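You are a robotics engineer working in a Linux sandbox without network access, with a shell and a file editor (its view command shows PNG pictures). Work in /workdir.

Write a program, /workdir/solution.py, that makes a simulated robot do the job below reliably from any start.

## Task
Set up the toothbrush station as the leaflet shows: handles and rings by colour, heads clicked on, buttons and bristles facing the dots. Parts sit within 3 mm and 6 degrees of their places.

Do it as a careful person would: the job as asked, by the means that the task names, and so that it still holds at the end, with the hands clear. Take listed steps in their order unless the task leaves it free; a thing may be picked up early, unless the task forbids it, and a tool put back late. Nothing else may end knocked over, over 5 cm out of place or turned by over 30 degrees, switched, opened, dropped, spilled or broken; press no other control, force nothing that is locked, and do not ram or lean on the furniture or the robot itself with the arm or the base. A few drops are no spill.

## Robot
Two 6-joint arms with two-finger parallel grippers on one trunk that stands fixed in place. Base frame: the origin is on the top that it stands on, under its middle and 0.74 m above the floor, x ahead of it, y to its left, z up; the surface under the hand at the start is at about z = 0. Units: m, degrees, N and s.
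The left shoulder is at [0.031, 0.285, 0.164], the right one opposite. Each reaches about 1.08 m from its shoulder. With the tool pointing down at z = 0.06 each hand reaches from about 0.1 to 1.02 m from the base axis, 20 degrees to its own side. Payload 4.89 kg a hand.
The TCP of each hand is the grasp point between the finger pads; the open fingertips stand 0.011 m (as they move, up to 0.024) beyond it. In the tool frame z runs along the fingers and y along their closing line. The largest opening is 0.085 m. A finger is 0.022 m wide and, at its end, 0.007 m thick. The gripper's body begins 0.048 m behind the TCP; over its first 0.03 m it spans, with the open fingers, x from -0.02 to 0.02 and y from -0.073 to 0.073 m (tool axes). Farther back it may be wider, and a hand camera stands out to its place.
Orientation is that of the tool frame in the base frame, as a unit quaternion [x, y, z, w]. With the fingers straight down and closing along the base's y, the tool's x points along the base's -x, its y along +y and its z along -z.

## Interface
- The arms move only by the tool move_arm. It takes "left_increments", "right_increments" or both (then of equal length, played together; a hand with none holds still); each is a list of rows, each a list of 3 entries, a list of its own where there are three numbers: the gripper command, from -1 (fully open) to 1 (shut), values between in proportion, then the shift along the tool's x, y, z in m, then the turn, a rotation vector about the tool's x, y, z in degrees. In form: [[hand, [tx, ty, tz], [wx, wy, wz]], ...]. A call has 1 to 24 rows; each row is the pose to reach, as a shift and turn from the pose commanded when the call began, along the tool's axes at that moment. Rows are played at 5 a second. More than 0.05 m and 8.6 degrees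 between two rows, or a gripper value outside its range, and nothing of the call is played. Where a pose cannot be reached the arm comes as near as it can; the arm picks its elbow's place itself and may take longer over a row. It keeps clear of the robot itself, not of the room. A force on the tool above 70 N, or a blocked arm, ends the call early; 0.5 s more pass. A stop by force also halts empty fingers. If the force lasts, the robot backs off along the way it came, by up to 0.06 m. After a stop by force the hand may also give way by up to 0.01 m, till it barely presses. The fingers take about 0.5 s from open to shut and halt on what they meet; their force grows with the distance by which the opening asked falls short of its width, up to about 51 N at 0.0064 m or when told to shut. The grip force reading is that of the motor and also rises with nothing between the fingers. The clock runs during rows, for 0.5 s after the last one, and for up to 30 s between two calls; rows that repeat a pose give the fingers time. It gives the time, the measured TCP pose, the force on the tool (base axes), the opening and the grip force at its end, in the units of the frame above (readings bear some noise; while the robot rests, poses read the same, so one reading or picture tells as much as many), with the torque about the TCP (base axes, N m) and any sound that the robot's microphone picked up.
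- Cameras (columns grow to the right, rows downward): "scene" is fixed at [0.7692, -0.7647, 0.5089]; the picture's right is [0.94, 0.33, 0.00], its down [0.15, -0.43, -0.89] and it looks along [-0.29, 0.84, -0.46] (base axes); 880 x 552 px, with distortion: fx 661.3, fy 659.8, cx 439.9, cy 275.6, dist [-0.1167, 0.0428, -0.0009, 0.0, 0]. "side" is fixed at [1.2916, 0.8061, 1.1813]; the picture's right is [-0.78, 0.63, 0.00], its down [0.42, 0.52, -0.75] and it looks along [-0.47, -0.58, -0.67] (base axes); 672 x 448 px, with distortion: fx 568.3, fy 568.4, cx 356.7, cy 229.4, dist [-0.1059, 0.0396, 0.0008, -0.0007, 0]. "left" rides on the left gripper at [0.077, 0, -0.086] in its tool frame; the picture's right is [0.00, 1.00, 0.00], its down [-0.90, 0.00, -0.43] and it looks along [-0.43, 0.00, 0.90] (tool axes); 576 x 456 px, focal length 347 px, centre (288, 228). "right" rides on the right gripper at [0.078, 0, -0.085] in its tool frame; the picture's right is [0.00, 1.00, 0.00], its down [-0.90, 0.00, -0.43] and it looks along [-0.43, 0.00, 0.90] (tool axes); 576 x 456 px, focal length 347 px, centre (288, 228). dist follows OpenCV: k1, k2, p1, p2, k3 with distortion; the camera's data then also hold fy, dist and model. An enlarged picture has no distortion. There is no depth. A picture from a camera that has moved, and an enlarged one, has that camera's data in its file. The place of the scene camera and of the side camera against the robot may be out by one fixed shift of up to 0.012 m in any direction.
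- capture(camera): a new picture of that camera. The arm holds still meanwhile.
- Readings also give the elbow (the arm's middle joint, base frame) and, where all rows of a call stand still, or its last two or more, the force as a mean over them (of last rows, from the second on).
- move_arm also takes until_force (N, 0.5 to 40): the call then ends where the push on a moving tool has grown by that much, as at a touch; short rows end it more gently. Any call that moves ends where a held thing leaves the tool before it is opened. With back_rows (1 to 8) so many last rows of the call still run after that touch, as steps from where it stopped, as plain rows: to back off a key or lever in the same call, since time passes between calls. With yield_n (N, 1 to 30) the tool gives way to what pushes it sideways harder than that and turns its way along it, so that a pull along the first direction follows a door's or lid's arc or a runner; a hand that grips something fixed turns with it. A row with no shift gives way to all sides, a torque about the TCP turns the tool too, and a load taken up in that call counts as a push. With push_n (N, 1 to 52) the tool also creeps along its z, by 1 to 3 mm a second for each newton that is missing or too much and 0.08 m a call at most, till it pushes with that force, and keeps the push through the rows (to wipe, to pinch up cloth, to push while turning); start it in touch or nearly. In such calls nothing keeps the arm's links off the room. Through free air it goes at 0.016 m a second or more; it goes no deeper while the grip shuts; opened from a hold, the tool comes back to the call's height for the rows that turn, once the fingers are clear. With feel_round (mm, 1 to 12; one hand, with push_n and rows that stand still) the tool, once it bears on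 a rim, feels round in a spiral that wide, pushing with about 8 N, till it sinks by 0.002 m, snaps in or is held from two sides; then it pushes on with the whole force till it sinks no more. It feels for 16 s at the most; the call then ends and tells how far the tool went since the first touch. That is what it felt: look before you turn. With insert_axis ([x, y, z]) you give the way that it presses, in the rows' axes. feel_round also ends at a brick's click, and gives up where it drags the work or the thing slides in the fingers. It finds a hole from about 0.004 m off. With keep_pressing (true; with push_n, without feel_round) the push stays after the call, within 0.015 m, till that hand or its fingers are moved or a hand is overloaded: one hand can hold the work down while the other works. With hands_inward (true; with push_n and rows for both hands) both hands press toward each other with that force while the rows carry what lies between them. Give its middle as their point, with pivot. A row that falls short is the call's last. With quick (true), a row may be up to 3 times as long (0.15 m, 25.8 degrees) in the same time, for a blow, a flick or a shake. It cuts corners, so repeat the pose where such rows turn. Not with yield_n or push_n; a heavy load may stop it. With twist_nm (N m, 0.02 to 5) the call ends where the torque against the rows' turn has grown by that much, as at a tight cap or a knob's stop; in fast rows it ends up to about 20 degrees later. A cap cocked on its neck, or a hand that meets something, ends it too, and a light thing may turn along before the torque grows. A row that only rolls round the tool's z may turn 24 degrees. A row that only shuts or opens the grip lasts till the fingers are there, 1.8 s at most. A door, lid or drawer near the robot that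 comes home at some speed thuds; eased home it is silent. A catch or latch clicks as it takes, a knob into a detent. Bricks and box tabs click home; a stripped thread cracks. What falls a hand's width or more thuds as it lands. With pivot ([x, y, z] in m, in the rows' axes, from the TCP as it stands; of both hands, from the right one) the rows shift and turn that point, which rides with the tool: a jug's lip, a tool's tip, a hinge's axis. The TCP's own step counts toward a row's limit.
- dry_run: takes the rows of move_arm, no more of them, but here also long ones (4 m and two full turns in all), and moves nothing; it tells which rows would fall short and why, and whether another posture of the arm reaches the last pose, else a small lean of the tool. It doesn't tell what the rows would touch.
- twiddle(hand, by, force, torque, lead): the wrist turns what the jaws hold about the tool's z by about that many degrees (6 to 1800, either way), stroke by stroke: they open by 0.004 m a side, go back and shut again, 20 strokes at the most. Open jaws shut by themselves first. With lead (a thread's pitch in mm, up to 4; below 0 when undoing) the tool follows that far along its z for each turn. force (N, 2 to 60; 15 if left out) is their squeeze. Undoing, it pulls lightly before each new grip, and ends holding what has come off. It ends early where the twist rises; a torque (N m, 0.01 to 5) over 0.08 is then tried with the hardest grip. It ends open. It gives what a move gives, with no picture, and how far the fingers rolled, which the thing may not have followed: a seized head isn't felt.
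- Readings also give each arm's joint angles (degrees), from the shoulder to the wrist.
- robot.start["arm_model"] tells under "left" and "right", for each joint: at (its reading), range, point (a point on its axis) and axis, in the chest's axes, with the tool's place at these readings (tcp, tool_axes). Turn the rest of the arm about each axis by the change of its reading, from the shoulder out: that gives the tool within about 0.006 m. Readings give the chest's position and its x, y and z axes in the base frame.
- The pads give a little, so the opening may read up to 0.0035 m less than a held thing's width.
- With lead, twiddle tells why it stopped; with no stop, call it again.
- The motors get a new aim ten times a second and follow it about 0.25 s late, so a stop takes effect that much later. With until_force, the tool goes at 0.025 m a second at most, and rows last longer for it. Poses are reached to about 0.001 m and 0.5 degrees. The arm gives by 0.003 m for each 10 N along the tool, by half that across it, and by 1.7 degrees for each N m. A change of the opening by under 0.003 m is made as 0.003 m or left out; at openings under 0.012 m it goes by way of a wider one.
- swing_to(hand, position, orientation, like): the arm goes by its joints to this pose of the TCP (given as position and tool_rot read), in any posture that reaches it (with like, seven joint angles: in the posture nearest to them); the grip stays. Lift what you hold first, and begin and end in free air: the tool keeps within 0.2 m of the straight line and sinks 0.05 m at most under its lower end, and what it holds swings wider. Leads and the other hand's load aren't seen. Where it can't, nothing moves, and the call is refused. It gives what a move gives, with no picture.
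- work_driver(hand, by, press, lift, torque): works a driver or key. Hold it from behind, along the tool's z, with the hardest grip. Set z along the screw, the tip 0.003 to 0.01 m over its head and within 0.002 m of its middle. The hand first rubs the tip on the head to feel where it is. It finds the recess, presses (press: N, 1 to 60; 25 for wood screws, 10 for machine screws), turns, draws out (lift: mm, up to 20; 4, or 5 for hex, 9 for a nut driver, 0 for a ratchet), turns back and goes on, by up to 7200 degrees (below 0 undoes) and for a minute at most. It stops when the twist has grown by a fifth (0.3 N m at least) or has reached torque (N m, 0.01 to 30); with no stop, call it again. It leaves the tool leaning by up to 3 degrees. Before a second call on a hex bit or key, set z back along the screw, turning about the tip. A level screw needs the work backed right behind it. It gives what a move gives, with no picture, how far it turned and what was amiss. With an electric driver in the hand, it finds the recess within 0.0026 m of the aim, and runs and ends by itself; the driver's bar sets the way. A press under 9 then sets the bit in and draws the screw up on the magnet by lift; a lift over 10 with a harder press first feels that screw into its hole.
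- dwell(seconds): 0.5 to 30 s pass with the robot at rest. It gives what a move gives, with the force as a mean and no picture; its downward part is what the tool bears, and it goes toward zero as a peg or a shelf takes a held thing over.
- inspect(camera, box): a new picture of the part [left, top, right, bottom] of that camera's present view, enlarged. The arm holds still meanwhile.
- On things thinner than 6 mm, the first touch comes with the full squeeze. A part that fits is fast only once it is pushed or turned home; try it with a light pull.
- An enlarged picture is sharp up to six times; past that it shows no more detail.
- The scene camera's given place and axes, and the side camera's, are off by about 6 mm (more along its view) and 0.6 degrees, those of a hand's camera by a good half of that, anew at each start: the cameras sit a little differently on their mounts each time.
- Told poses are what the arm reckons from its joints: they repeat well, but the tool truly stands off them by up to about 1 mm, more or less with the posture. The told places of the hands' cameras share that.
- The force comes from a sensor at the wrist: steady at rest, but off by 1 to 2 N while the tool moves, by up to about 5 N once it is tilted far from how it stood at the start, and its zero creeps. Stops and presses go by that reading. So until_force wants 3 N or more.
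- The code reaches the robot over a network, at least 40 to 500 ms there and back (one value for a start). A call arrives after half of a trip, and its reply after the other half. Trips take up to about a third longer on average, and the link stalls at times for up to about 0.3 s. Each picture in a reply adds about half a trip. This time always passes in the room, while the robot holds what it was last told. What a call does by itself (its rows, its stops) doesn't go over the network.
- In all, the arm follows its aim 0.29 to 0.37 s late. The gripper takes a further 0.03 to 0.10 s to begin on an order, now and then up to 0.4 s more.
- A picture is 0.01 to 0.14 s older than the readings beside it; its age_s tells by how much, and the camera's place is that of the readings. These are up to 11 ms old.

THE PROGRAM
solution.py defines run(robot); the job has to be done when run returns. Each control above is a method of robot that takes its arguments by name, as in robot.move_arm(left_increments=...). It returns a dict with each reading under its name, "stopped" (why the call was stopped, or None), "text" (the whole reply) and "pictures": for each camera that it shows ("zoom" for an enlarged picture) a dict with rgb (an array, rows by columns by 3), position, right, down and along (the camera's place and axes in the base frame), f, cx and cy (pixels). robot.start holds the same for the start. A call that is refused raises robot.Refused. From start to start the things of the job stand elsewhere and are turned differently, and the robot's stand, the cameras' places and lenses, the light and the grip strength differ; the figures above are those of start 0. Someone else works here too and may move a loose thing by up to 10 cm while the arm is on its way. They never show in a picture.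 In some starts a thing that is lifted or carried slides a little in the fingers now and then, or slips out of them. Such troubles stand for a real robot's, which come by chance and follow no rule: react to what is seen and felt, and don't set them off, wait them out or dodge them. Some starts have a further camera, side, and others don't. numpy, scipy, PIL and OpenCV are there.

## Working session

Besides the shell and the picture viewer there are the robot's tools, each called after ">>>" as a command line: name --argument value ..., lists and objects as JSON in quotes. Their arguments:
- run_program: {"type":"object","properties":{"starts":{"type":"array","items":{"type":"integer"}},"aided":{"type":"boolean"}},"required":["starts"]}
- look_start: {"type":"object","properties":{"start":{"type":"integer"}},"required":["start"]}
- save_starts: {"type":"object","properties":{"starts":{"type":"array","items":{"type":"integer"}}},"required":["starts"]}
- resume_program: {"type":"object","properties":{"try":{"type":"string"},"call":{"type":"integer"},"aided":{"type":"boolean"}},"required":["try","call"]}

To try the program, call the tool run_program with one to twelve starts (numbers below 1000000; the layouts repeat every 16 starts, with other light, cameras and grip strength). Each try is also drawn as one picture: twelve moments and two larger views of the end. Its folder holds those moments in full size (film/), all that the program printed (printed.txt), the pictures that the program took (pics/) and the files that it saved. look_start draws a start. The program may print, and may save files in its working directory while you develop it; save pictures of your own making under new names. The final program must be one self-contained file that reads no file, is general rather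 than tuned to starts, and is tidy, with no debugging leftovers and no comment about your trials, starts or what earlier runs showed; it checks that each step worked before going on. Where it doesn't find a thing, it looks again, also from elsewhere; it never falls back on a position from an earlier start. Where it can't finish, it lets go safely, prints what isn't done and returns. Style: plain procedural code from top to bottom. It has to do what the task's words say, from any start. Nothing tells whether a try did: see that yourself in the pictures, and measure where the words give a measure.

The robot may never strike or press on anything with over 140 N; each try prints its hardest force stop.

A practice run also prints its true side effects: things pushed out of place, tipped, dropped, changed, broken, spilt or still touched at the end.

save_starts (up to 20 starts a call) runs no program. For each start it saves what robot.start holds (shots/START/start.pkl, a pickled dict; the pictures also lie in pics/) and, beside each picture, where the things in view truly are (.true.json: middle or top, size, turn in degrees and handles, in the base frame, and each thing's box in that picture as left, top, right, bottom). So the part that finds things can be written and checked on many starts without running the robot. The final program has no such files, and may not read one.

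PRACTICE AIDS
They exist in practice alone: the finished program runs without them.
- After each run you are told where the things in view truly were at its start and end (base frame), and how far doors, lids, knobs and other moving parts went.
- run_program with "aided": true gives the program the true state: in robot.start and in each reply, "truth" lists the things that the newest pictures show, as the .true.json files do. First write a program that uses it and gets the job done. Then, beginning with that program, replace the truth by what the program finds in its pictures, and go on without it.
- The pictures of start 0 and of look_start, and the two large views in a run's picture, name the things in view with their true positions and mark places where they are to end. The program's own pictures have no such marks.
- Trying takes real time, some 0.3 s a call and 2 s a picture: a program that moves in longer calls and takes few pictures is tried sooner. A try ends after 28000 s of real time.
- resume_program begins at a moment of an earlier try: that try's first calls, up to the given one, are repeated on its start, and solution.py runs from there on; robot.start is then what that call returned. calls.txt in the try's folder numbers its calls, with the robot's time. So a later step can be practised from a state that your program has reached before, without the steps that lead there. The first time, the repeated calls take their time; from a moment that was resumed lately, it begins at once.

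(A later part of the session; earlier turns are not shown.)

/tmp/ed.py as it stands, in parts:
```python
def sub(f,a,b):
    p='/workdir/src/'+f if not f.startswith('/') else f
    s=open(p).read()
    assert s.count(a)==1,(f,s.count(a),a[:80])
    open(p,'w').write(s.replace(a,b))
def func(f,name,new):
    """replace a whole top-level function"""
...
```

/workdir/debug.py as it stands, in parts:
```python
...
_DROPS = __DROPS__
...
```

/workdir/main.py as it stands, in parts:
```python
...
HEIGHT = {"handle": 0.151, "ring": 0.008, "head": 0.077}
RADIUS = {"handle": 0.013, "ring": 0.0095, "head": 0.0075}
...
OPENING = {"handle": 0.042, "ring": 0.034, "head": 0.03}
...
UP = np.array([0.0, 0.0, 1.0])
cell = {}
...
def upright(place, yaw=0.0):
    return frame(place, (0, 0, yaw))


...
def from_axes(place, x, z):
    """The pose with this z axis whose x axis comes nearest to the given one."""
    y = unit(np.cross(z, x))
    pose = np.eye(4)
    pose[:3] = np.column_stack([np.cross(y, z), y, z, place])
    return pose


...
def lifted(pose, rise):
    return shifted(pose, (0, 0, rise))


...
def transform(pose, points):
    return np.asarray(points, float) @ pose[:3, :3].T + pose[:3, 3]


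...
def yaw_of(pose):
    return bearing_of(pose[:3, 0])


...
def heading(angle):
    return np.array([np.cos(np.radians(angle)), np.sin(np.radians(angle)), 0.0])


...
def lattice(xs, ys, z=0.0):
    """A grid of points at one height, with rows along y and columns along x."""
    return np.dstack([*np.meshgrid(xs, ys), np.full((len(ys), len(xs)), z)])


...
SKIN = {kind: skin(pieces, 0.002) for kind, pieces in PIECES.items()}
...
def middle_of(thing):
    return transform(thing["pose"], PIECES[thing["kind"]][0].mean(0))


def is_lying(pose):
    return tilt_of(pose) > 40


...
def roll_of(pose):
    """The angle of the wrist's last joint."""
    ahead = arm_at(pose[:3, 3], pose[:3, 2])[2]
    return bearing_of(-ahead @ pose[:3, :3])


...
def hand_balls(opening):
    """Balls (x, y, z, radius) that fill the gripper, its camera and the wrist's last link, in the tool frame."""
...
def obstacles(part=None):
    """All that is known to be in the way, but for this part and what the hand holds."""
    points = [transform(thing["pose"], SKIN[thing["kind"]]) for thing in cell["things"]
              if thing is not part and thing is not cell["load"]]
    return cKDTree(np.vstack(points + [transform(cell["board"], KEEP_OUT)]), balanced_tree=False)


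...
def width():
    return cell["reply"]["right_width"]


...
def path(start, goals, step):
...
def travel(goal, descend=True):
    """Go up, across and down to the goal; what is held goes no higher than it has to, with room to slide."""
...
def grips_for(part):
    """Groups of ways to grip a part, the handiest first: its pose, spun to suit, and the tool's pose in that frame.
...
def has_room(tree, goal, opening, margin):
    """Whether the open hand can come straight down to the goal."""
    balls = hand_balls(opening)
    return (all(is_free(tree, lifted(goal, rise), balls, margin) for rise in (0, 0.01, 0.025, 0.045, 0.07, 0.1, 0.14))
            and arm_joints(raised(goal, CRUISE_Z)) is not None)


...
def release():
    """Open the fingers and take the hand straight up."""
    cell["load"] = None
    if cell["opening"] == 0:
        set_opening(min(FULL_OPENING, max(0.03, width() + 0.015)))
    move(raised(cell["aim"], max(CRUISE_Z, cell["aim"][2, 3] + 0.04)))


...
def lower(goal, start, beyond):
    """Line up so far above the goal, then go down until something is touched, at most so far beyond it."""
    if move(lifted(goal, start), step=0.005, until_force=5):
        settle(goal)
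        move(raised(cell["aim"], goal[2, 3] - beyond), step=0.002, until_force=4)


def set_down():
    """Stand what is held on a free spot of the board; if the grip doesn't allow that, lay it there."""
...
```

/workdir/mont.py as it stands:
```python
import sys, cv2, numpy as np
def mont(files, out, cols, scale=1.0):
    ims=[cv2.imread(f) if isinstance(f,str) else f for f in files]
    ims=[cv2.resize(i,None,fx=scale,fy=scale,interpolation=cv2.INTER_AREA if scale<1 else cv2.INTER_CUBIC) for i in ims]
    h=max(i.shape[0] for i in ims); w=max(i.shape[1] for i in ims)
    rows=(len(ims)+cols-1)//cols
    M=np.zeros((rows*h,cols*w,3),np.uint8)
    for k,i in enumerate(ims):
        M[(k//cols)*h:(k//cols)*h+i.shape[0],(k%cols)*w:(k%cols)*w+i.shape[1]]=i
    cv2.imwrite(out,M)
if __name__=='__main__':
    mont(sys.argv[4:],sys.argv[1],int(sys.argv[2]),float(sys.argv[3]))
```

```bash
cd /workdir && cat src/f_hand* src/g_job*
```

```text
# ---------------------------------------------------------------- picking up and putting down

def grip_on(kind, height, lean=0.0, side=0):
    """The tool's pose in a part's frame: the jaws close along its y, with their tips at this height.

    The hand leans toward the part's x; its camera is on that side too, or with side 180 on the other.
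    """
    return frame((0, 0, height), (0, lean, 0)) @ downward((0, 0, 0), side + 180) @ frame((0, 0, -tip_of(WIDTH[kind])))


def grips_for(part):
    """Groups of ways to grip a part, the handiest first: its pose, spun to suit, and the tool's pose in that frame.

    A lying part is best gripped at a slant, so that it can be stood up; from straight above it can only be moved.
    """
    kind, pose = part["kind"], part["pose"]
    if is_lying(pose):
        pose = from_axes(pose[:3, 3], UP, pose[:3, 2])
        groups = (((45, 0), (55, 180), (35, 0)), list(product((90, 75, 105, 60, 120, 135), (0, 180))))
        return [[(spun(pose, spin), shifted(grip_on(kind, height, lean, side), (back, 0, 0)))
                 for spin, (lean, side), height, back in product((0, 15, -15), slants, heights, (-0.002, 0, 0.002))]
                for slants, heights in zip(groups, (LYING_TIPS_AT[kind][:1], LYING_TIPS_AT[kind]))]
    spins, sides = (0,), (0, 180)
    if kind != "head":
        pose = from_axes(pose[:3, 3], cell["stand"]["pose"][:3, 0], pose[:3, 2])
        spins, sides = WATCH_FROM[kind] + np.arange(-180, 180, 15), (0,)
    options = sorted(product(spins, sides, (0, 12, 24, 36, -12, -24)),
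                     key=lambda o: abs(o[0] - WATCH_FROM[kind]) / 15 + o[1] / 10 + max(o[2], -2 * o[2]))
    return [[(spun(pose, spin), grip_on(kind, TIPS_AT[kind] + PAD_HALF * abs(np.sin(np.radians(lean))), lean, side))
             for spin, side, lean in options]]


def has_room(tree, goal, opening, margin):
    """Whether the open hand can come straight down to the goal."""
    balls = hand_balls(opening)
    return (all(is_free(tree, lifted(goal, rise), balls, margin) for rise in (0, 0.01, 0.025, 0.045, 0.07, 0.1, 0.14))
            and arm_joints(raised(goal, CRUISE_Z)) is not None)


def choose_grip(part):
    """The handiest grip for which there is room, or None."""
    tree = obstacles(part)
    for grips, (margin, narrower) in product(grips_for(part), ((0.005, 0.0), (0.002, 0.004), (0.0005, 0.007))):
        for pose, grip in grips:
            if has_room(tree, pose @ grip, OPENING[part["kind"]] - narrower, margin):
                part["pose"], cell["opening"] = pose, OPENING[part["kind"]] - narrower
                return grip
    return None


def close_at(goal, expected):
    require(move(goal, step=0.005, until_force=6), "the fingers met something")
    settle(goal)
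    set_opening(0.0)
    require(abs(width() - expected) < 0.003, "the fingers didn't close on it as they should")


def release():
    """Open the fingers and take the hand straight up."""
    cell["load"] = None
    if cell["opening"] == 0:
        set_opening(min(FULL_OPENING, max(0.03, width() + 0.015)))
    move(raised(cell["aim"], max(CRUISE_Z, cell["aim"][2, 3] + 0.04)))


def pick(part):
    """Look at a part from just above it, grip it, lift it and see how it hangs; False if there is no room for that."""
    kind, lying = part["kind"], is_lying(part["pose"])
    slack = (0, 4, 4, 4, 0, 0) if lying else (5, 5, 0, 0, 0, 20 * (kind == "head"))

    def hover():
        rise = 0.04 * UP if lying else (HEIGHT[kind] - TIPS_AT[kind] + 0.016) * part["pose"][:3, 2]
        return shifted(part["pose"] @ grip, rise)

    for _ in range(4):
        grip = choose_grip(part)
        if grip is None:
            return False
        travel(hover())
        view = look(np.vstack(solids_of(part)))
        pose, quality = best_fit(view, part, [spun(part["pose"], turn) for turn in range(0, 360, 30 if slack[5] else 360)],
                                 slack, 0.006, HEIGHT[kind] / 2)
        require(quality > 0.4 and overlap([view], [blind(view, part)], part, pose) > 0.3, "it isn't where it was seen")
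        change, part["pose"] = inv(part["pose"]) @ pose, pose
        if norm(change[:3, 3]) < 0.004 and norm(turn_of(change)) < 8:
            break
    else:
        raise RuntimeError("it can't be made out")
    require(move(hover()), "the arm was stopped on its way")
    close_at(part["pose"] @ grip, 2 * RADIUS[kind] if lying else WIDTH[kind])
    held = inv(tool_pose()) @ part["pose"]
    cell.update(load=part, held=shifted(held, (0, -held[1, 3], 0)), gripped=width())
    require(move(lifted(cell["aim"], 0.04), step=0.01), "it can't be lifted")
    check_hold(look(np.vstack(solids_of(part)), 0.015))
    return True


def check_hold(view):
    """Measure how the part lies in the fingers: it may have slid or turned there."""
    part, expected = cell["load"], view["tool"] @ cell["held"]
    guesses = [lifted(expected, -slide) for slide in np.arange(0, HEIGHT[part["kind"]] / 4, 0.007)]
    pose, quality = best_fit(view, part, guesses, (3, 1, 4, 1, 5, 0), 0.005, HEIGHT[part["kind"]] / 2)
    steady, steady_quality = fit([view], part, expected, (1.5, 1.5, 0, 0, 0, 0), 0.003)
    if steady_quality > quality - 0.05:
        pose, quality = steady, steady_quality
    require(quality > 0.3, "it can't be made out in the fingers")
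    part["pose"], cell["held"] = pose, inv(view["tool"]) @ pose


def lower(goal, start, beyond):
    """Line up so far above the goal, then go down until something is touched, at most so far beyond it."""
    if move(lifted(goal, start), step=0.005, until_force=5):
        settle(goal)
        move(raised(cell["aim"], goal[2, 3] - beyond), step=0.002, until_force=4)


def set_down():
    """Stand what is held on a free spot of the board; if the grip doesn't allow that, lay it there."""
    part, tree, grip = cell["load"], obstacles(), inv(cell["held"])
    kind, board = part["kind"], cell["board"]
    spots = transform(board, lattice(np.arange(-0.07, 0.07, 0.01), np.arange(-0.2, 0.27, 0.02)).reshape(-1, 3))
    room = np.minimum(tree.query(spots + 0.01 * UP)[0], 0.05) - 0.03 * norm(spots - middle_of(part), axis=1)
    spots = spots[np.argsort(-room)[:40]]
    overhang = -min(0, transform(grip, hand_balls(width())[:, :3])[:, 2].min())
    yaws = sorted(range(0, 360, 30), key=lambda yaw: abs(roll_of(upright(spots[0], yaw) @ grip) - roll_of(cell["aim"])))
    poses = [upright(spot + (overhang + 0.003) * UP, yaw) for spot, yaw in product(spots, yaws)]
    poses += [from_axes(spot + (RADIUS[kind] + 0.004) * UP - HEIGHT[kind] / 2 * board[:3, 1], UP, board[:3, 1])
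              for spot in spots]
    for pose in poses:
        if has_room(tree, pose @ grip, OPENING[kind], 0.01) and tree.query(transform(pose, SKIN[kind]))[0].min() > 0.015:
            travel(lifted(pose @ grip, 0.04))
            lower(pose @ grip, 0.008, 0.006)
            return release()
    raise RuntimeError("there is no room to put it down")


def push_clear(part):
    """Push a part toward free room with the shut fingertips, and note where it should then lie."""
    tree, balls = obstacles(part), hand_balls(0)
    points = transform(part["pose"], SKIN[part["kind"]][::3])
    own, aim = cKDTree(points), np.r_[points[:, :2].mean(0), points[:, 2].min() + 0.003]

    def room(way):
        gaps = [tree.query(points + 0.003 * UP + share * way)[0].min() for share in np.linspace(0.15, 1, 7)]
        return gaps[-1] * (min(gaps) > 0.002) * on_board(aim + way, -0.03)

    ways = [length * heading(angle) for length, angle in product((0.06, 0.035, 0.02), range(0, 360, 15))]
    leans = [(0, 0)] + list(product((20, 35, 50), range(0, 360, 30)))
    for way, (lean, toward), turn in product(sorted(filter(room, ways), key=room, reverse=True), leans, (0, 90, 180, 270)):
        tool = upright((0, 0, 0), bearing_of(way) + toward) @ frame(turn=(0, lean, 0)) @ downward((0, 0, 0), turn)
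        tips = transform(tool, balls[balls[:, 3] == 0, :3])
        tool = shifted(tool, aim - tips[tips[:, 2] < tips[:, 2].min() + 0.001].mean(0))
        start = next(pose for pose in (shifted(tool, -back * unit(way)) for back in np.arange(0.01, 1, 0.003))
                     if np.all(own.query(transform(pose, balls[:, :3]))[0] > balls[:, 3] + 0.003))
        if all(has_room(tree, shifted(start, share * way), 0, 0.001) for share in (1, 0, 0.5)):
            cell["opening"] = 0.0
            travel(lifted(start, 0.04))
            require(move(start, step=0.005, until_force=5), "the fingers met something")
            move(shifted(start, way), step=0.004, until_force=6)
            part["pose"] = shifted(part["pose"], way - 0.003 * unit(way))
            return move(raised(cell["aim"], CRUISE_Z))
    raise RuntimeError("there is no room to grip it")


def fetch(kind, colour, attempt):
    """Get a part into the fingers the right way up; one that lies is stood up first, one that is hemmed in is freed."""
    parts = sorted(loose(kind, colour), key=lambda part: (is_lying(part["pose"]), part["pose"][1, 3]))
    require(parts, "it can't be found")
    part = parts[attempt // 2 % len(parts)]
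    for _ in range(6):
        part = part if is_on_holder(part) else look_closer(part)
        if not pick(part):
            push_clear(part)
        elif is_lying(part["pose"]):
            set_down()
        else:
            return
    raise RuntimeError("it can't be brought to stand")


# ---------------------------------------------------------------- fitting the parts

def fitted(index, *kinds):
    return next((thing for thing in cell["things"] if thing.get("seat") == index and thing["kind"] in kinds), None)


def handle_in(index):
    return fitted(index, "handle", "ringed")


def seat_of(index, kind):
    """Where a part belongs: a handle in its socket, a ring or head on the handle as that stands."""
    stand = cell["stand"]["pose"]
    base = stand @ frame(SOCKETS[index]) if kind == "handle" else handle_in(index)["pose"]
    return upright(transform(base, (0, 0, SEAT_HEIGHT[kind])), yaw_of(stand))


def sees_handle(view, index, slack=(3, 3, 0, 0.3, 0.3, 0)):
    """Measure where a handle stands in its socket; False if it doesn't."""
    handle = handle_in(index)
    pose, quality = fit([view], handle, handle["pose"], slack, 0.004, 0.1)
    if quality < 0.4 or norm((pose - seat_of(index, "handle"))[:3, 3]) > 0.005:
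        return False
    handle["pose"] = pose
    return True


def find_handle(view, index, *slack):
    """Measure a handle that is taken to be in its socket; if it doesn't show there, that brush is gone over anew."""
    if not sees_handle(view, index, *slack):
        cell["done"] -= {(kind, index) for kind in HEIGHT}
        raise RuntimeError("the handle isn't in its socket")


def choose_turn(index, kind):
    """How to turn the held part on its seat so that the hand has room; a head has hardly any choice."""
    tree = obstacles(handle_in(index))
    turns = (0, -1, 1, -2, 2, -3, 3) if kind == "head" else sorted(range(-180, 180, 15), key=abs)
    for margin, turn in product((0.005, 0.001), WATCH_FROM[kind] + np.array(turns)):
        if has_room(tree, spun(seat_of(index, kind), turn) @ inv(cell["held"]), OPENING[kind], margin):
            return turn
    raise RuntimeError("the hand has no room at its place")


def press(limit, home):
    """Push down in short steps until the head snaps on, the force passes the limit or the tool is past home."""
    for _ in range(16):
        if cell["snapped"] or cell["reply"]["right_contact_force"][2] > limit or tool_pose()[2, 3] < home[2, 3] - 0.002:
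            break
        play([lifted(cell["aim"], -0.0015), lifted(cell["aim"], -0.003)])
    play([raised(cell["aim"], tool_pose()[2, 3] - 0.001)] * 2)


def goes_on(seat):
    """Lower the held part to its seat; False if it lands on an edge instead."""
    part = cell["load"]
    kind, cell["snapped"] = part["kind"], False
    lower(seat @ inv(cell["held"]), ENTRY[kind] + 0.005, 0.004)
    if kind != "head":
        return part["pose"][2, 3] - seat[2, 3] < ENTRY[kind] / 2
    press(15, seat @ inv(cell["held"]))
    if part["pose"][2, 3] - seat[2, 3] > 0.0155:
        check_hold(look(np.vstack(solids_of(part))))
        if part["pose"][2, 3] - seat[2, 3] > 0.0155:
            return False
    press(36, seat @ inv(cell["held"]))
    part["clicked"] = cell["snapped"]
    return True


def fit_on(index):
    """Carry the held part behind the row to its seat, line it up by eye and put it on."""
    part = cell["load"]
    kind = part["kind"]
    turn = choose_turn(index, kind)

    def hover():
        return lifted(spun(seat_of(index, kind), turn), HOVER[kind]) @ inv(cell["held"])

    travel(raised(shifted(hover(), -0.085 * cell["stand"]["pose"][:3, 0]), cell["aim"][2, 3]), descend=False)
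    if kind == "handle":
        stand = stand_from_dots([look(transform(cell["stand"]["pose"], DOTS), 0.02)], cell["stand"]["pose"], 0.006)
        require(stand is not None, "the stand isn't where it was seen")
        set_stand(stand)
    for aside in ((0, 0), (0, 0), (1, 0), (-1, 0), (0, 1), (0, -1)):
        travel(hover())
        seat = seat_of(index, kind)
        view = look(np.vstack(solids_of(part) + [transform(seat, [(0, 0, -0.04 * (kind != "handle"))])]), 0.015)
        check_hold(view)
        if kind != "handle":
            find_handle(view, index)
        seat = seat_of(index, kind)
        if goes_on(shifted(spun(seat, turn), np.array([*aside, 0]) * RADIUS[kind] / 6)):
            release()
            part.update(pose=seat, seat=index)
            if kind == "ring":
                forget(part)
                handle_in(index)["kind"] = "ringed"
            return
    raise RuntimeError("it doesn't go on")


# ---------------------------------------------------------------- checking and finishing

def front_view(index, top, aside=0):
    """A picture of a brush from the side of the dots, from its button up to this height."""
    pose = seat_of(index, "handle")
    stand_off(transform(pose, (0, 0, top - 0.04)), yaw_of(pose) + aside, 33 if top < 0.2 else 27, 0.13 + top)
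    return look(transform(pose, [(0, 0, 0.04), (0, 0, top)]), 0.02)


def button_angle(view, handle):
    """By how much the button is turned from the dots, or None if it doesn't show."""
    pale = pale_map(view, handle["colour"], handle["pose"])

    def contrast(pose):
        face, band = (sample(pale, project(view, transform(pose, points))) for points in (BUTTON_FACE, BUTTON_BAND))
        return face.mean() - band.mean()

    facing = bearing_of((view["camera"] - handle["pose"])[:3, 3]) - yaw_of(handle["pose"])
    guess = max((lifted(spun(handle["pose"], facing + turn), rise)
                 for turn, rise in product(range(-66, 67, 2), (-0.002, 0, 0.002))), key=contrast)
    pose, quality = fit([view], handle, guess, (0, 0, 1.5, 0, 0, 10), 0.002, kind="button")
    return wrap(yaw_of(pose) - yaw_of(cell["stand"]["pose"])) if contrast(guess) > 0.45 and quality > 0.35 else None


def regrip(index, kind, pose, turns):
    """Grip a part where it sits, turned the first way that leaves room for all these turns; returns the tool's poses."""
    tree = obstacles(handle_in(index))
    for side in WATCH_FROM[kind] + np.array([0, 180, 30, -30]):
        goals = [spun(pose, side + turn) @ grip_on(kind, TIPS_AT[kind]) for turn in turns]
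        if all(has_room(tree, goal, OPENING[kind], 0.002) for goal in goals):
            cell["opening"] = OPENING[kind]
            travel(lifted(goals[0], 0.085 if kind == "handle" else 0.04))
            close_at(goals[0], WIDTH[kind])
            return goals
    raise RuntimeError("there is no room to grip it")


def finish_handle(index):
    """Turn the handle in its socket until its button faces the dot; False if it isn't in the socket."""
    for handle in loose("handle", cell["colours"][index]):
        if norm((handle["pose"] - seat_of(index, "handle"))[:3, 3]) < 0.004:
            handle.update(pose=upright(handle["pose"][:3, 3], yaw_of(cell["stand"]["pose"])), seat=index)
    if not handle_in(index):
        return False
    for allowed in (2, 2, 2, 2, 2, 3, 4):
        views = (front_view(index, HEIGHT["handle"], aside) for aside in (0, 25))
        view = next((view for view in views if sees_handle(view, index)), None)
        if view is None:
            cell["things"] = [thing for thing in cell["things"] if thing.get("seat") != index]
            cell["done"] -= {(kind, index) for kind in HEIGHT}
            return False
        angle = button_angle(view, handle_in(index))
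        if angle is not None and abs(angle) < allowed:
            return True
        stroke = 90 if angle is None else -angle
        require(move(*regrip(index, "handle", handle_in(index)["pose"], np.linspace(-0.5, 0.5, 3) * stroke)[1:]),
                "it doesn't turn")
        release()
    raise RuntimeError("its button doesn't face the dot")


def finish_ring(index):
    """See that the ring lies on the handle's shoulder, and centre it if it is stuck above; False if it isn't there."""
    handle = handle_in(index)
    for turn in (40, -40, None):
        view = front_view(index, HEIGHT["handle"])
        find_handle(view, index, (0, 3, 0, 0.3, 0, 0))
        pose = from_axes(handle["pose"][:3, 3], (view["camera"] - handle["pose"])[:3, 3], handle["pose"][:3, 2])
        covered, proud = (sample(colour_map(view, handle["colour"]), project(view, transform(pose, points))).mean()
                          for points in (COLLAR_WALL, OVER_RING))
        handle["kind"] = "ringed" if max(covered, proud) > 0.5 else "handle"
        if handle["kind"] == "handle":
            return False
        if proud < 0.4:
            require(finish_handle(index), "the handle isn't in its socket")
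            return True
        require(turn, "it doesn't lie on the handle's shoulder")
        regrip(index, "ring", seat_of(index, "ring"), [turn])
        release()


def sees_head(head, seat):
    """Measure how a head sits on its handle, from further sides if it doesn't show; False if it isn't there."""
    guesses = [spun(lifted(seat, rise), turn) for turn, rise in product((0, 180), (0, 0.006, 0.012))]
    for aside in (0, 30, -30):
        view = front_view(head["seat"], SEAT_HEIGHT["head"] + HEIGHT["head"], aside)
        pose = best_fit(view, head, guesses, (1, 1.5, 3, 0.5, 0.5, 10), 0.003)[0]
        if overlap([view], [blind(view, head)], head, pose) > 0.25:
            head["pose"] = pose
            return True
    return False


def finish_head(index):
    """See that the head is on and faces the dot, and press it home if it hasn't clicked; False if it isn't there."""
    seat = seat_of(index, "head")
    if not fitted(index, "head"):
        cell["things"].append({"kind": "head", "colour": "white", "pose": seat, "seat": index, "clicked": False})
    head = fitted(index, "head")
    if not sees_head(head, seat):
        forget(head)
        return False
    if not head["clicked"]:
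        top = raised(head["pose"], seat[2, 3]) @ downward((0, 0, HEIGHT["head"] + tip_of(0)), 180)
        cell.update(opening=0.0, snapped=False)
        travel(lifted(top, 0.04))
        lower(top, 0.02, 0.003)
        press(50, top)
        head["clicked"] = cell["snapped"] or abs(tool_pose()[2, 3] - top[2, 3]) < 0.002
        move(lifted(cell["aim"], 0.03))
        require(head["clicked"] and sees_head(head, seat), "it doesn't click on")
    require(abs(wrap(yaw_of(head["pose"]) - yaw_of(seat))) < 6, "its bristles don't face the dot")
    return True


# ---------------------------------------------------------------- the job

def do_step(kind, index, attempt):
    """Fit one part. After a failure it may have come to sit in its place, so that is looked at first."""
    finish = {"handle": finish_handle, "ring": finish_ring, "head": finish_head}[kind]
    colour = "white" if kind == "head" else cell["colours"][index]
    unsure = cell["unsure"]
    if unsure:
        survey(180)
    if attempt > 0 and finish(index):
        return
    for bearing in (0, 90, -90, 180):
        if not loose(kind, colour) or (unsure and count_of("handle") < 4):
            survey(bearing)
    fetch(kind, colour, attempt)
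    fit_on(index)
    require(finish(index), "it didn't stay in its place")


def let_go():
    """After a failure: put down what is held, at worst right below, and take the hand up."""
    for put_down in (set_down, lambda: move(lifted(cell["aim"], -0.25), step=0.005, until_force=4)):
        try:
            if cell["load"]:
                put_down()
        except (RuntimeError, cell["robot"].Refused) as trouble:
            print(f"While putting a part down: {trouble}.")
    release()


def next_step(attempts):
    """The first step in the leaflet's order that is still to do and can be done."""
    for (before, kind), index in product(zip((None, *HEIGHT), HEIGHT), (3, 2, 1, 0)):
        ready = before is None or (before, index) in cell["done"]
        if ready and (kind, index) not in cell["done"] and attempts[kind, index] < ATTEMPTS:
            return kind, index
    return None


def run(robot):
    stand = {"kind": "stand", "colour": "white", "pose": upright((0.5, 0, DECK_Z))}
    cell.update(robot=robot, reply=robot.start, stand=stand, things=[stand], colours=[None] * 4, done=set(), unsure=True,
                load=None, opening=FULL_OPENING, snapped=False, gain=np.ones(3, np.float32), blue=0.2)
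    mount = inv(tool_pose()) @ camera_pose(robot.start["pictures"]["right"])
    cell.update(aim=tool_pose(), told_mount=mount, mount=mount,
                shoulder=np.add(robot.start["chest position"], robot.start["arm_model"]["right"]["point"][0]),
                least_swing=min(robot.start["right_joint angles"][0], -6))
    park_left_hand()

    for turned in (0, 20, -20):
        try:
            calibrate(turned)
            break
        except (RuntimeError, robot.Refused) as trouble:
            print(f"While looking at the stand: {trouble}.")
    else:
        print("Nothing is done: the stand could not be measured.")
        return

    attempts = dict.fromkeys(product(HEIGHT, range(4)), 0)
    while step := next_step(attempts):
        attempts[step] += 1
        try:
            do_step(*step, attempts[step] - 1)
            cell["done"].add(step)
        except (RuntimeError, robot.Refused) as trouble:
            print(f"The {step[0]} of the {cell['colours'][step[1]]} brush: {trouble}.")
            cell["unsure"] = True
            let_go()

    move(raised(cell["aim"], 0.38))
    left = [f"the {kind} of the {cell['colours'][index]} brush" for kind, index in attempts
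            if (kind, index) not in cell["done"]]
    print(f"Not done: {', '.join(left)}." if left else "The station is set up.")
```

```bash
cd /workdir && sed -n 140,185p src/b_arm.py; cat build.sh; cat plan2.py; cat debug.py; ls; ls tries 2>/dev/null | tail
```

```text
def travel(goal, descend=True):
    """Go up, across and down to the goal; what is held goes no higher than it has to, with room to slide."""
    start, part, tree = cell["aim"], cell["load"], obstacles()
    balls = hand_balls(max(width(), cell["opening"]))
    lowest, detours = CRUISE_Z, [(0, 0)]
    if part:
        lowest = max(start[2, 3], goal[2, 3])
        points = transform(cell["held"], np.vstack([SKIN[part["kind"]][::7] - sag * UP for sag in (0, 0.012)]))
        balls = np.vstack([balls, np.c_[points, np.full(len(points), 0.003)]])
        detours += [(x, y) for x, y in product((-0.1, -0.05, 0, 0.05, 0.1), repeat=2) if x or y]
    routes = sorted(product(np.arange(0, 0.3, 0.02), detours), key=lambda route: 2 * route[0] + norm(route[1]))
    for rise, detour in routes:
        ends = [raised(end, max(end[2, 3], lowest + rise)) for end in (start, goal)]
        via = shifted(between(*ends, 0.5), (*detour, 0))
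        if part and not on_board(via[:3, 3], -0.05) and any(detour):
            continue
        poses = path(ends[0], [via, ends[1]], 0.015)
        if all(is_free(tree, pose, balls, min(0.012, 0.004 * k)) for k, pose in enumerate(poses)):
            way = [ends[0], via, ends[1]] + [goal] * descend
            return require(move(*way, step=0.02 if part else 0.04), "the arm was stopped on its way")
    raise RuntimeError("there is no free way for the arm")


def settle(goal, within=0.0004):
    """Nudge the tool until it truly stands over the goal."""
    for _ in range(4):
        error = (goal[:3, 3] - tool_pose()[:3, 3]) * (1, 1, 0)
        if norm(error) < within:
            break
        play([shifted(cell["aim"], 0.7 * error)] * 2)


def set_opening(opening):
    cell["opening"] = opening
    play([cell["aim"]] * 2)


def park_left_hand():
    """Take the idle hand up and out to its own side."""
    start = tool_pose("left")
    way = np.array([0.42, 0.5, 0.42]) - start[:3, 3]
    rows = [[-1.0, ((way * (share, share, min(1, 3 * share))) @ start[:3, :3]).tolist(), [0, 0, 0]]
            for share in np.linspace(0, 1, 25)[1:]]
    cell["reply"] = cell["robot"].move_arm(left_increments=rows)


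# usage: build.sh [drops dict] | final
cd /workdir; cat src/*.py > main.py
if [ "$1" = final ]; then cp main.py solution.py; else
python3 - "$1" <<'P'
import sys
open('solution.py','w').write(open('main.py').read()+open('debug.py').read().replace('__DROPS__',sys.argv[1] or '{}'))
P
fi
python3 -m py_compile solution.py && wc -l main.py
from plan import *
import collections
m.lower=lambda goal,a,b: fmove(goal)
def rel():
    C['load']=None; C['opening']=0.04; fmove(m.raised(C['aim'],0.28))
m.release=rel
kind=sys.argv[1]; N=int(sys.argv[2]); rng=np.random.default_rng(int(sys.argv[3]) if len(sys.argv)>3 else 0)
res=collections.Counter(); pts=[]
for n in range(N):
    s=int(rng.integers(16)); setup(s); index=int(rng.integers(4))
    part=upto(kind,index)
    a=part['pose'][:3,3]; b=m.seat_of(index,'handle')[:3,3]-(0.075*(rng.random()<0.75),0,0)
    tree=m.obstacles(part)
    for _ in range(200):
        u=rng.uniform(0.2,1); c=a*(1-u)+b*u+rng.normal(0,0.035,3); yaw=rng.uniform(0,360)
        x,y,_z=m.transform(np.linalg.inv(C['stand']['pose']),c)
        level=0.024 if -0.037<x<0.043 and abs(y)<0.125 else 0.008
        c[2]=level
        if kind=='ring': pose=m.upright(c,yaw) if rng.random()<0.9 else m.from_axes(c+(0,0,.0095)-0.004*m.heading(yaw),m.UP,m.heading(yaw))
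        else: pose=m.from_axes(c+(0,0,m.RADIUS[kind])-m.HEIGHT[kind]/2*m.heading(yaw),m.UP,m.heading(yaw))
        P=m.transform(pose,m.SKIN[kind]); P=P[P[:,2]>level+0.003]
        if tree.query(P)[0].min()>0.0015 and m.on_board(c,-0.005): break
    part['pose']=pose; hist=[]; t=time.time()
    loc=m.transform(np.linalg.inv(C['stand']['pose']),c)
    try:
        for k in range(6):
            if not m.is_on_holder(part):
                P=np.vstack(m.solids_of(part)); ac=m.bearing_of(part['pose'][:3,2])+90 if m.is_lying(part['pose']) else m.yaw_of(C['board'])+90
                hist.append('look')
                for be in (ac,ac+180): m.stand_off(P.mean(0),be,24)
            hist.append('pick'); grip=pick(part)
            if grip is None:
                hist[-1]='push'; p0=part['pose'][:3,3].copy(); m.push_clear(part); hist[-1]+=str(np.round((part['pose'][:2,3]-p0[:2])*1e3))+'L%.0f'%(180-m.tilt_of(C['aim']))
                x,y,_z=m.transform(np.linalg.inv(C['stand']['pose']),m.middle_of(part))
                if not (-0.037<x<0.043 and abs(y)<0.125) and level>0.02: level=0.008; part['pose'][2,3]-=0.016
                continue
            hist[-1]+='%.0f'%(180-m.tilt_of(grip))
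            if not m.is_lying(part['pose']): break
            hist.append('down'); m.set_down()
        else: raise RuntimeError('no stand')
        hist.append('put'); put(index); out='ok%d'%k
    except RuntimeError as e: out='FAIL %s %s'%(hist[-1],e)
    res[out]+=1; pts.append((loc,pose,out))
    if not out.startswith('ok') or k>2 or 'push' in ''.join(hist): print(s,index,np.round(loc[:2]*1e3),'yaw %.0f'%m.wrap(yaw),'lying' if m.is_lying(pose) else '',' '.join(h for h in hist if h!='look'),out,'%.0fs'%(time.time()-t),flush=True)
print(res)


# ======== practice-only logging ========
import pickle as _pk, time as _time, sys as _sys
_log = open("dbg.txt", "w")
_fits, _views = [], []
def _p(*a):
    print(*a, file=_log, flush=True)
def _ps(T):
    return "[%.1f %.1f %.1f] yaw %.1f tilt %.1f" % (*(T[:3, 3] * 1e3), yaw_of(T), tilt_of(T))
_make_view, _fit, _play, _run, _require, _explain, _move = make_view, fit, play, run, require, explain, move
def _snap():
    return {k: ([dict(t) for t in v] if k == "things" else dict(v) if k == "stand" else v) for k, v in cell.items()
            if k in ("things", "stand", "board", "colours", "blue", "gain", "mount", "told_mount", "held", "shoulder", "least_swing")}
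def make_view(picture):
    v = _make_view(picture); v["id"] = len(_views); v["truth"] = cell.get("_truth"); v["state"] = _snap(); _views.append(v)
    v["who"] = _sys._getframe(2).f_code.co_name
    if len(_views) > 12: _views[-12]["maps"].clear()
    return v
_NAME = {"handle": "toothbrush handle", "ringed": "toothbrush handle", "ring": "marker ring", "head": "brush head"}
def _truth_near(views, kind, T):
    mid = transform(T, (0.002 * (kind == "head"), 0, HEIGHT.get(kind, 0.151) / 2))
    ts = [t for v in views[::-1] for t in (v.get("truth") or []) if t["name"] == _NAME[kind]]
    if not ts: return ""
    t = min(ts, key=lambda t: norm(np.array(t["centre"]) - mid))
    return "| err %s dyaw %.1f tilt %s" % (np.round((mid - t["centre"]) * 1e3, 1), wrap(yaw_of(T) - t["yaw"] + 90), t["tilt"])
def fit(views, part, pose, slack, *a, **k):
    T, q = _fit(views, part, pose, slack, *a, **k)
    f = _sys._getframe(1)
    while f.f_code.co_name[0] == "<" or f.f_code.co_name == "best_fit": f = f.f_back
    who = f.f_code.co_name
    _fits.append((who, [v["id"] for v in views], dict(part), pose, slack, a, k, T, q))
    D = inv(pose) @ T
    if who != "fit_loose" and not _count.get("_quiet"):
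        _p("  fit#%d %s v%s %s %s q=%.2f %s d=%s r=%s %s" % (len(_fits) - 1, who, [v["id"] for v in views], k.get("kind", part["kind"]), part["colour"], q, _ps(T), np.round(D[:3, 3] * 1e3, 1), np.round(turn_of(D), 1), _truth_near(views, part["kind"], T)))
    return T, q
_best_fit = best_fit
def best_fit(view, part, guesses, *terms):
    _count["_quiet"] = 1; n = len(_fits)
    T, q = _best_fit(view, part, guesses, *terms)
    _count["_quiet"] = 0
    k = next(i for i in range(n, len(_fits)) if _fits[i][7] is T); D = inv(guesses[0]) @ T
    _p("  best#%d %s v[%d] %s %s q=%.2f %s d=%s r=%s %s %s" % (k, _fits[k][0], view["id"], part["kind"], part["colour"], q, _ps(T), np.round(D[:3, 3] * 1e3, 1), np.round(turn_of(D), 1), _truth_near([view], part["kind"], T), [round(f[8], 2) for f in _fits[n:]]))
    return T, q
def explain(views, view, kind, colour, pixels):
    s, part = _explain(views, view, kind, colour, pixels)
    _p("  explain v%d %s %s n=%d score=%.2f %s %s" % (view["id"], kind, colour, len(pixels), s, _ps(part["pose"]), _truth_near(views, kind, part["pose"]) if s > 0.3 else ""))
    return s, part
def require(c, trouble):
    if not c: _p("!! FAIL", _sys._getframe(1).f_code.co_name, trouble)
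    _require(c, trouble)
def play(poses, **o):
    try:
        return _play(poses, **o)
    except RuntimeError as e:
        _p("!! FAIL play", e); raise
    finally:
        r = cell["reply"]
        extra = [l[:90] for l in r["text"].split("\n") if not l.startswith(("left_", "right_", "chest", "time", "left joints", "right joints"))]
        extra = [l for l in extra if "so far" not in l or l not in _count.setdefault("_seen", set())]; _count.setdefault("_seen", set()).update(extra)
        J = arm_joints(tool_pose())
        if J is None: extra.append("MODEL: unreachable")
        elif norm(J[3] - r["right_elbow"]) > 0.03: extra.append("MODEL: elbow off %s" % np.round(J[3] - r["right_elbow"], 3))
        _p("  t%.0f %s lean %.0f roll %.0f sw %.0f F%s w%.1f %s %s" % (r["time"], np.round(np.array(r["right_position"]) * 1e3, 1), 180 - tilt_of(tool_pose()), r["right_joint angles"][6], r["right_joint angles"][0], r["right_contact_force"], r["right_width"] * 1e3, o or "", extra or ""))
_DROPS = __DROPS__
_count = {}
def move(*goals, **o):
    part = cell["load"]
    f = _sys._getframe(1)
    if part and f.f_code.co_name == "travel" and f.f_back.f_code.co_name == "fit_on":
        _count[part["kind"]] = n = _count.get(part["kind"], 0) + 1
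        rnd = np.random.default_rng(int(1e4 * cell["robot"].start["right_position"][0]) * 100 + n + 30 * len(part["kind"]))
        if rnd.random() < _DROPS.get(part["kind"], 0) and _count.get("x" + part["kind"], 0) < 2:
            _count["x" + part["kind"]] = _count.get("x" + part["kind"], 0) + 1
            poses = path(cell["aim"], goals, 0.02)
            poses = poses[:max(2, int(len(poses) * rnd.uniform(0.2, 1)))]
            for k in range(0, len(poses) - 3, 20): play(poses[k:min(k + 20, len(poses) - 3)])
            _p("** INJECTED DROP", part["kind"], part["colour"]); print("injected drop", part["kind"], part["colour"])
            cell["load"], cell["opening"] = None, 0.06
            play(poses[-3:]); forget(part); cell["opening"] = 0.0
            raise RuntimeError("it slipped out of the fingers")
    return _move(*goals, **o)
def _trace(name):
    f = globals()[name]
    def g(*a, **k):
        _p(">", name, *[x for x in a if isinstance(x, (str, int))], "cpu %.0f" % _time.process_time())
        out = f(*a, **k)
        if out is not None:
            _p("<", name, _ps(out) if isinstance(out, np.ndarray) and out.shape == (4, 4) else out if isinstance(out, (bool, str, float, int, np.bool_, np.number)) else "")
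        return out
    globals()[name] = g
for _n in ("calibrate", "find_stand", "survey", "look_closer", "pick", "choose_grip", "set_down", "fit_on", "choose_turn", "goes_on", "button_angle", "regrip",
           "sees_head", "sees_handle", "finish_handle", "finish_ring", "finish_head", "do_step", "let_go", "stand_from_dots"):
    _trace(_n)
class _Cap(Exception): pass
_do_step, _let_go = do_step, let_go
def let_go():
    _count["fails"] = _count.get("fails", 0) + 1
    _p("!! LET GO", _sys.exc_info()[1])
    _let_go()
def do_step(*a):
    if cell["reply"]["time"] > 2200 or _count.get("fails", 0) > 6 + sum(v for k, v in _count.items() if k[0] == "x"):
        raise _Cap()
    _do_step(*a)
class _Spy:
    def __init__(s, r): s.r = r
    def __getattr__(s, n):
        f = getattr(s.r, n)
        if n not in ("capture", "inspect"): return f
        def g(**k):
            out = f(**k); cell["_truth"] = out.get("truth"); return out
        return g
def run(robot):
    try:
        _run(_Spy(robot))
    except _Cap:
        print("PRACTICE CAP")
    finally:
        D = inv(cell["told_mount"]) @ cell["mount"]; _p("mount", np.round(D[:3, 3] * 1e3, 2), np.round(turn_of(D), 2), cell["gain"], cell["blue"])
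        _p("cpu", _time.process_time())
        for v in _views:
            v["maps"] = {}; v["rgb"] = cv2.imencode(".jpg", v["rgb"], [cv2.IMWRITE_JPEG_QUALITY, 97, cv2.IMWRITE_JPEG_SAMPLING_FACTOR, cv2.IMWRITE_JPEG_SAMPLING_FACTOR_444])[1]
        _pk.dump((_views, _fits, _snap()), open("dbg.pkl", "wb"))
__pycache__
an.py
build.sh
debug.py
delta0.npy
dev.py
gm.py
lib.py
m1.png
m2.png
main.py
main_v1.py
mont.py
ov.py
pics
plan.py
plan2.py
runs
shape.py
shots
solution.py
src
start0
```

```bash
cd /workdir && cat plan.py; cat an.py; ls runs; (timeout 500 python3 plan2.py head 120 0 2>&1 | grep -v " ok[0-3] " | tail -20)
```

```text
"""planning-only tests with true poses and no simulator"""
import sys,time,json,glob,pickle; sys.path.insert(0,'/workdir')
import numpy as np, main as m
from scipy.spatial.transform import Rotation
C=m.cell
V,F,C0=pickle.load(open('runs/013_start9/dbg.pkl','rb'))
ref=V[13]['state']
LAY={}
for s in range(16):
    seen={}
    for f in glob.glob(f'shots/{s}/pics/*.true.json'):
        d=json.load(open(f))
        for t in (d if isinstance(d,list) else d.get('things',d.get('truth',[]))): seen[t['name']]=t
    st=pickle.load(open(f'shots/{s}/start.pkl','rb'))
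    LAY[s]=(seen['blue work board']['centre'],seen['charging stand']['yaw']-90,st['right_joint angles'][0],st)
class R: pass
LOG=[]
def fmove(*goals,**o):
    g=goals[-1]; C['aim']=g; LOG.append(goals)
    C['reply']['right_position']=g[:3,3]; C['reply']['right_tool_rot']=Rotation.from_matrix(g[:3,:3]).as_quat()
    if not C['load']: C['reply']['right_width']=C['opening']
    else: C['load']['pose']=g@C['held']
    return True
m.move=fmove; m.play=lambda poses,**o: fmove(*poses); m.settle=lambda *a:None
def setup(s):
    c,yaw,sw,st=LAY[s]
    T=m.upright((c[0],c[1],0.008),yaw)@np.linalg.inv(ref['board'])
    C.clear(); C.update(ref); C['things']=[dict(t,pose=T@t['pose']) for t in ref['things']]; C['stand']=C['things'][0]; C['board']=T@ref['board']
    r=R(); r.start=st
    C.update(robot=r,least_swing=min(sw,-6),load=None,opening=0.085,reply={'right_width':0.085,'right_contact_force':[0,0,0]})
    fmove(m.downward((0.46,-0.1,0.33),0))
def pick(part):
    kind=part['kind']; lying=m.is_lying(part['pose'])
    grip=m.choose_grip(part)
    if grip is None: return None
    rise=0.04*m.UP if lying else (m.HEIGHT[kind]-m.TIPS_AT[kind]+0.016)*part['pose'][:3,2]
    m.travel(m.shifted(part['pose']@grip,rise))
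    fmove(part['pose']@grip); C.update(load=part,held=np.linalg.inv(grip),opening=0.0); C['reply']['right_width']=2*m.RADIUS[kind] if lying else m.WIDTH[kind]
    fmove(m.lifted(C['aim'],0.04))
    return grip
def put(index):
    part=C['load']; kind=part['kind']; turn=m.choose_turn(index,kind)
    hover=m.lifted(m.spun(m.seat_of(index,kind),turn),m.HOVER[kind])@np.linalg.inv(C['held'])
    n=len(LOG)
    m.travel(m.raised(m.shifted(hover,-0.085*C['stand']['pose'][:3,0]),C['aim'][2,3]),descend=False)
    z=LOG[-1][0][2,3]
    m.travel(hover); m.travel(hover); extra=LOG[-1][0][2,3]-hover[2,3]
    C['load']=None; C['opening']=0.04; fmove(m.raised(C['aim'],0.28))
    part.update(pose=m.seat_of(index,kind),seat=index)
    if kind=='ring': m.forget(part); m.handle_in(index)['kind']='ringed'
    return turn,z,extra
def upto(kind,index,log=None):
    for k in m.HEIGHT:
        for i in (3,2,1,0):
            part=sorted(m.loose(k,'white' if k=='head' else C['colours'][i]),key=lambda p:p['pose'][1,3])[0]
            if (k,i)==(kind,index): return part
            if log is None:
                part.update(pose=m.seat_of(i,k),seat=i)
                if k=='ring': m.forget(part); m.handle_in(i)['kind']='ringed'
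                continue
            grip=pick(part); lean=180-m.tilt_of(C['aim']); spin=m.wrap(m.yaw_of(part['pose'])-m.yaw_of(C['stand']['pose']))
            turn,z,extra=put(i)
            log.append('%s%d L%.0f s%.0f t%.0f z%.0f%s'%(k[:2],i,lean,spin,turn,z*1e3,' +%.0f'%(extra*1e3) if extra>1e-4 else ''))
if __name__=='__main__':
    for s in range(16):
        setup(s); log=[]; t=time.time()
        try: upto(None,None,log)
        except RuntimeError as e: log.append('FAIL '+str(e))
        print(s,' | '.join(log),'%.1fs'%(time.time()-t))
import pickle, numpy as np, cv2, sys
import main as m
from mont import mont
def load(run):
    a,b=run.split('/')
    V,F,C=pickle.load(open(f'runs/{int(a):03d}_start{b}/dbg.pkl','rb'))
    for v in V: v['rgb']=cv2.imdecode(v['rgb'],1)
    m.cell.update(C); m.cell['load']=None
    return V,F,C
def state(v):
    s=v['state']; m.cell.update(s); m.cell['things']=list(s['things']); m.cell['stand']=m.cell['things'][0]; m.cell['load']=None
def same(part):
    """the thing in the present state that stands for this part"""
    c=[t for t in m.cell['things'] if t['kind']==part['kind'] and t['colour']==part['colour']]
    t=min(c,key=lambda t:np.linalg.norm(t['pose'][:3,3]-part['pose'][:3,3])) if c else None
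    return t if t is not None and np.linalg.norm(t['pose'][:3,3]-part['pose'][:3,3])<0.03 else part
def bgr(v): return np.ascontiguousarray(v['rgb'][...,::-1])
def draw(v,kind,T,col=(0,0,255),im=None):
    im=bgr(v) if im is None else im
    for p in {'button':[m.BUTTON]}.get(kind) or m.PIECES[kind]:
        h=cv2.convexHull(m.project(v,m.transform(T,p)).astype(np.float32))
        cv2.polylines(im,[np.round(h*16).astype(np.int32)],True,col,1,cv2.LINE_AA,4)
    return im
def label(im,t):
    cv2.putText(im,t,(4,18),0,0.6,(0,0,0),3); cv2.putText(im,t,(4,18),0,0.6,(255,255,255),1); return im
def show_fits(run,ids,out='m1.png',cols=4,scale=0.75):
    V,F,C=load(run); ims=[]
    for i in ids:
        who,vs,part,p0,slack,a,k,T,q=F[i]; kind=k.get('kind',part['kind'])
        for j in vs: ims.append(label(draw(V[j],kind,T),f'#{i} v{j} {who} {kind} q={q:.2f}'))
    mont(ims,out,cols,scale)
def show_views(run,ids,out='m1.png',cols=4,scale=0.75):
    V,F,C=load(run); mont([label(bgr(V[j]),f'v{j} {V[j].get("who","")}') for j in ids],out,cols,scale)
002_start5
003_start5
004_start0
005_start0
006_start0
007_start0
008_start0
009_start1
010_start1
011_start10
011_start11
011_start12
011_start13
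011_start14
011_start2
011_start3
011_start4
011_start6
011_start7
011_start8
011_start9
012_start3
013_start1
013_start10
013_start15
013_start2
013_start20
013_start4
013_start6
013_start9
9 0 [-31. -13.] yaw -158 lying push FAIL push there is no room to grip it 6s
4 2 [-54.  45.] yaw -100 lying push[  0. -57.]L20 push[  0. -57.]L20 push[  0. -57.]L20 pick75 down pick55 down pick0 put ok5 48s
1 1 [57. 52.] yaw 96 lying push[  0. -17.]L35 push FAIL push there is no room to grip it 21s
4 2 [  1. 183.] yaw 88 lying pick75 down pick75 down pick75 down pick75 down pick75 down pick75 down FAIL down no stand 3s
4 0 [28. 57.] yaw -93 lying push FAIL push there is no room to grip it 14s
Counter({'ok2': 80, 'ok1': 30, 'ok3': 5, 'FAIL push there is no room to grip it': 3, 'ok5': 1, 'FAIL down no stand': 1})
```

```bash
cd /workdir && cat /tmp/ed.py && python3 - <<'P'
import sys; sys.path.insert(0,'/tmp')
from ed import *
func('f_hand','set_down','''def set_down():
    """Stand what is held on a free spot of the board; if the grip doesn't allow that, lay it where a better one fits."""
    part, tree, grip = cell["load"], obstacles(), inv(cell["held"])
    kind, board = part["kind"], cell["board"]
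    spots = transform(board, lattice(np.arange(-0.07, 0.07, 0.01), np.arange(-0.2, 0.27, 0.02)).reshape(-1, 3))
    room = np.minimum(tree.query(spots + 0.01 * UP)[0], 0.05) - 0.03 * norm(spots - middle_of(part), axis=1)
    spots = spots[np.argsort(-room)[:80]]
    overhang = -min(0, transform(grip, hand_balls(width())[:, :3])[:, 2].min())
    yaws = sorted(range(0, 360, 30), key=lambda yaw: abs(roll_of(upright(spots[0], yaw) @ grip) - roll_of(cell["aim"])))
    poses = [upright(spot + (overhang + 0.003) * UP, yaw) for spot, yaw in product(spots[:40], yaws)]
    poses += [from_axes(spot + RADIUS[kind] * UP - HEIGHT[kind] / 2 * way, UP, way)
              for spot, way in product(spots, (heading(yaw_of(board) + turn) for turn in (90, -90, 135, -135, 180)))]
    for pose in poses:
        goal = lifted(pose, 0.004 * is_lying(pose)) @ grip
        if not has_room(tree, goal, OPENING[kind], 0.01) or tree.query(transform(pose, SKIN[kind]))[0].min() < 0.015:
            continue
        if not is_lying(pose) or any(has_room(tree, at @ slanted, OPENING[kind], 0.01)
                                     for at, slanted in grips_for(dict(part, pose=pose))[0][:9]):
            travel(lifted(goal, 0.04))
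            lower(goal, 0.008, 0.006)
            return release()
    raise RuntimeError("there is no room to put it down")
''')
P
bash build.sh; (timeout 280 python3 plan2.py head 120 0 2>&1 | grep -v " ok[0-3] " | tail -20) & (timeout 280 python3 plan2.py handle 100 1 2>&1 | grep -v " ok[0-3] " | tail -20); wait
```

```text
def sub(f,a,b):
    p='/workdir/src/'+f if not f.startswith('/') else f
    s=open(p).read()
    assert s.count(a)==1,(f,s.count(a),a[:80])
    open(p,'w').write(s.replace(a,b))
def func(f,name,new):
    """replace a whole top-level function"""
    import re
    p='/workdir/src/'+f
    s=open(p).read()
    mm=re.search(r'^def '+name+r'\(.*?(?=^\S|\Z)',s[:],re.S|re.M)
    i=s.index('def '+name+'(') if s.startswith('def '+name+'(') else s.index('\ndef '+name+'(')+1
    m2=re.search(r'\n\n\n(?=\S)|\n*\Z',s[i:])
    open(p,'w').write(s[:i]+new.strip('\n')+s[i+m2.start():])
1443 main.py
Counter({'ok1': 63, 'ok2': 37})
9 0 [-31. -13.] yaw -158 lying push FAIL push there is no room to grip it 6s
4 2 [-54.  45.] yaw -100 lying push[  0. -57.]L20 push[  0. -57.]L20 push[  0. -57.]L20 pick75 down pick55 down pick0 put ok5 50s
1 1 [57. 52.] yaw 96 lying push[  0. -17.]L35 push FAIL push there is no room to grip it 22s
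4 2 [  1. 183.] yaw 88 lying pick75 down pick75 down pick75 down pick75 down pick75 down pick75 down FAIL down no stand 3s
4 0 [28. 57.] yaw -93 lying push FAIL push there is no room to grip it 14s
Counter({'ok2': 80, 'ok1': 30, 'ok3': 5, 'FAIL push there is no room to grip it': 3, 'ok5': 1, 'FAIL down no stand': 1})Traceback (most recent call last):
  File "<stdin>", line 3, in <module>
  File "/tmp/ed.py", line 10, in func
    s=open(p).read()
      ~~~~^^^
FileNotFoundError: [Errno 2] No such file or directory: '/workdir/src/f_hand'
```

```bash
cd /workdir && python3 - <<'P'
import sys; sys.path.insert(0,'/tmp')
from ed import *
func('f_hand.py','set_down','''def set_down():
    """Stand what is held on a free spot of the board; if the grip doesn't allow that, lay it where a better one fits."""
    part, tree, grip = cell["load"], obstacles(), inv(cell["held"])
    kind, board = part["kind"], cell["board"]
    spots = transform(board, lattice(np.arange(-0.07, 0.07, 0.01), np.arange(-0.2, 0.27, 0.02)).reshape(-1, 3))
    room = np.minimum(tree.query(spots + 0.01 * UP)[0], 0.05) - 0.03 * norm(spots - middle_of(part), axis=1)
    spots = spots[np.argsort(-room)[:80]]
    overhang = -min(0, transform(grip, hand_balls(width())[:, :3])[:, 2].min())
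    yaws = sorted(range(0, 360, 30), key=lambda yaw: abs(roll_of(upright(spots[0], yaw) @ grip) - roll_of(cell["aim"])))
    poses = [upright(spot + (overhang + 0.003) * UP, yaw) for spot, yaw in product(spots[:40], yaws)]
    poses += [from_axes(spot + RADIUS[kind] * UP - HEIGHT[kind] / 2 * way, UP, way)
              for spot, way in product(spots, [heading(yaw_of(board) + turn) for turn in (90, -90, 135, -135, 180)])]
    for pose in poses:
        goal = lifted(pose, 0.004 * is_lying(pose)) @ grip
        if not has_room(tree, goal, OPENING[kind], 0.01) or tree.query(transform(pose, SKIN[kind]))[0].min() < 0.015:
            continue
        if not is_lying(pose) or any(has_room(tree, at @ slanted, OPENING[kind], 0.01)
                                     for at, slanted in grips_for(dict(part, pose=pose))[0][:9]):
            travel(lifted(goal, 0.04))
            lower(goal, 0.008, 0.006)
            return release()
    raise RuntimeError("there is no room to put it down")
''')
P
bash build.sh; (timeout 280 python3 plan2.py head 120 0 2>&1 | grep -v " ok[0-3] " | tail -20) & (timeout 280 python3 plan2.py handle 100 1 2>&1 | grep -v " ok[0-3] " | tail -20); wait
```

```text
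1447 main.py
Counter({'ok1': 63, 'ok2': 37})
9 0 [-31. -13.] yaw -158 lying push FAIL push there is no room to grip it 6s
4 2 [-54.  45.] yaw -100 lying push[  0. -57.]L20 push[  0. -57.]L20 push[  0. -57.]L20 pick75 down pick55 down pick0 put ok5 54s
1 1 [57. 52.] yaw 96 lying push[  0. -17.]L35 push FAIL push there is no room to grip it 23s
4 0 [28. 57.] yaw -93 lying push FAIL push there is no room to grip it 14s
Counter({'ok2': 85, 'ok1': 30, 'FAIL push there is no room to grip it': 3, 'ok5': 1, 'ok3': 1})
```

```bash
cd /workdir && python3 - <<'P'
import sys; sys.path.insert(0,'/tmp')
from ed import *
sub('/workdir/debug.py','''if part and f.f_code.co_name == "travel" and f.f_back.f_code.co_name == "fit_on":''','''if part and f.f_code.co_name == "travel" and f.f_back.f_code.co_name == "fit_on" and (f.f_locals["descend"] or not _DROPS.get("late")):''')
sub('/workdir/debug.py','''"sees_head", "sees_handle",''','''"push_clear", "sees_head", "sees_handle",''')
P
bash build.sh '{"late":1,"handle":0.15,"ring":0.25,"head":0.6}'
```

```text
1447 main.py
```

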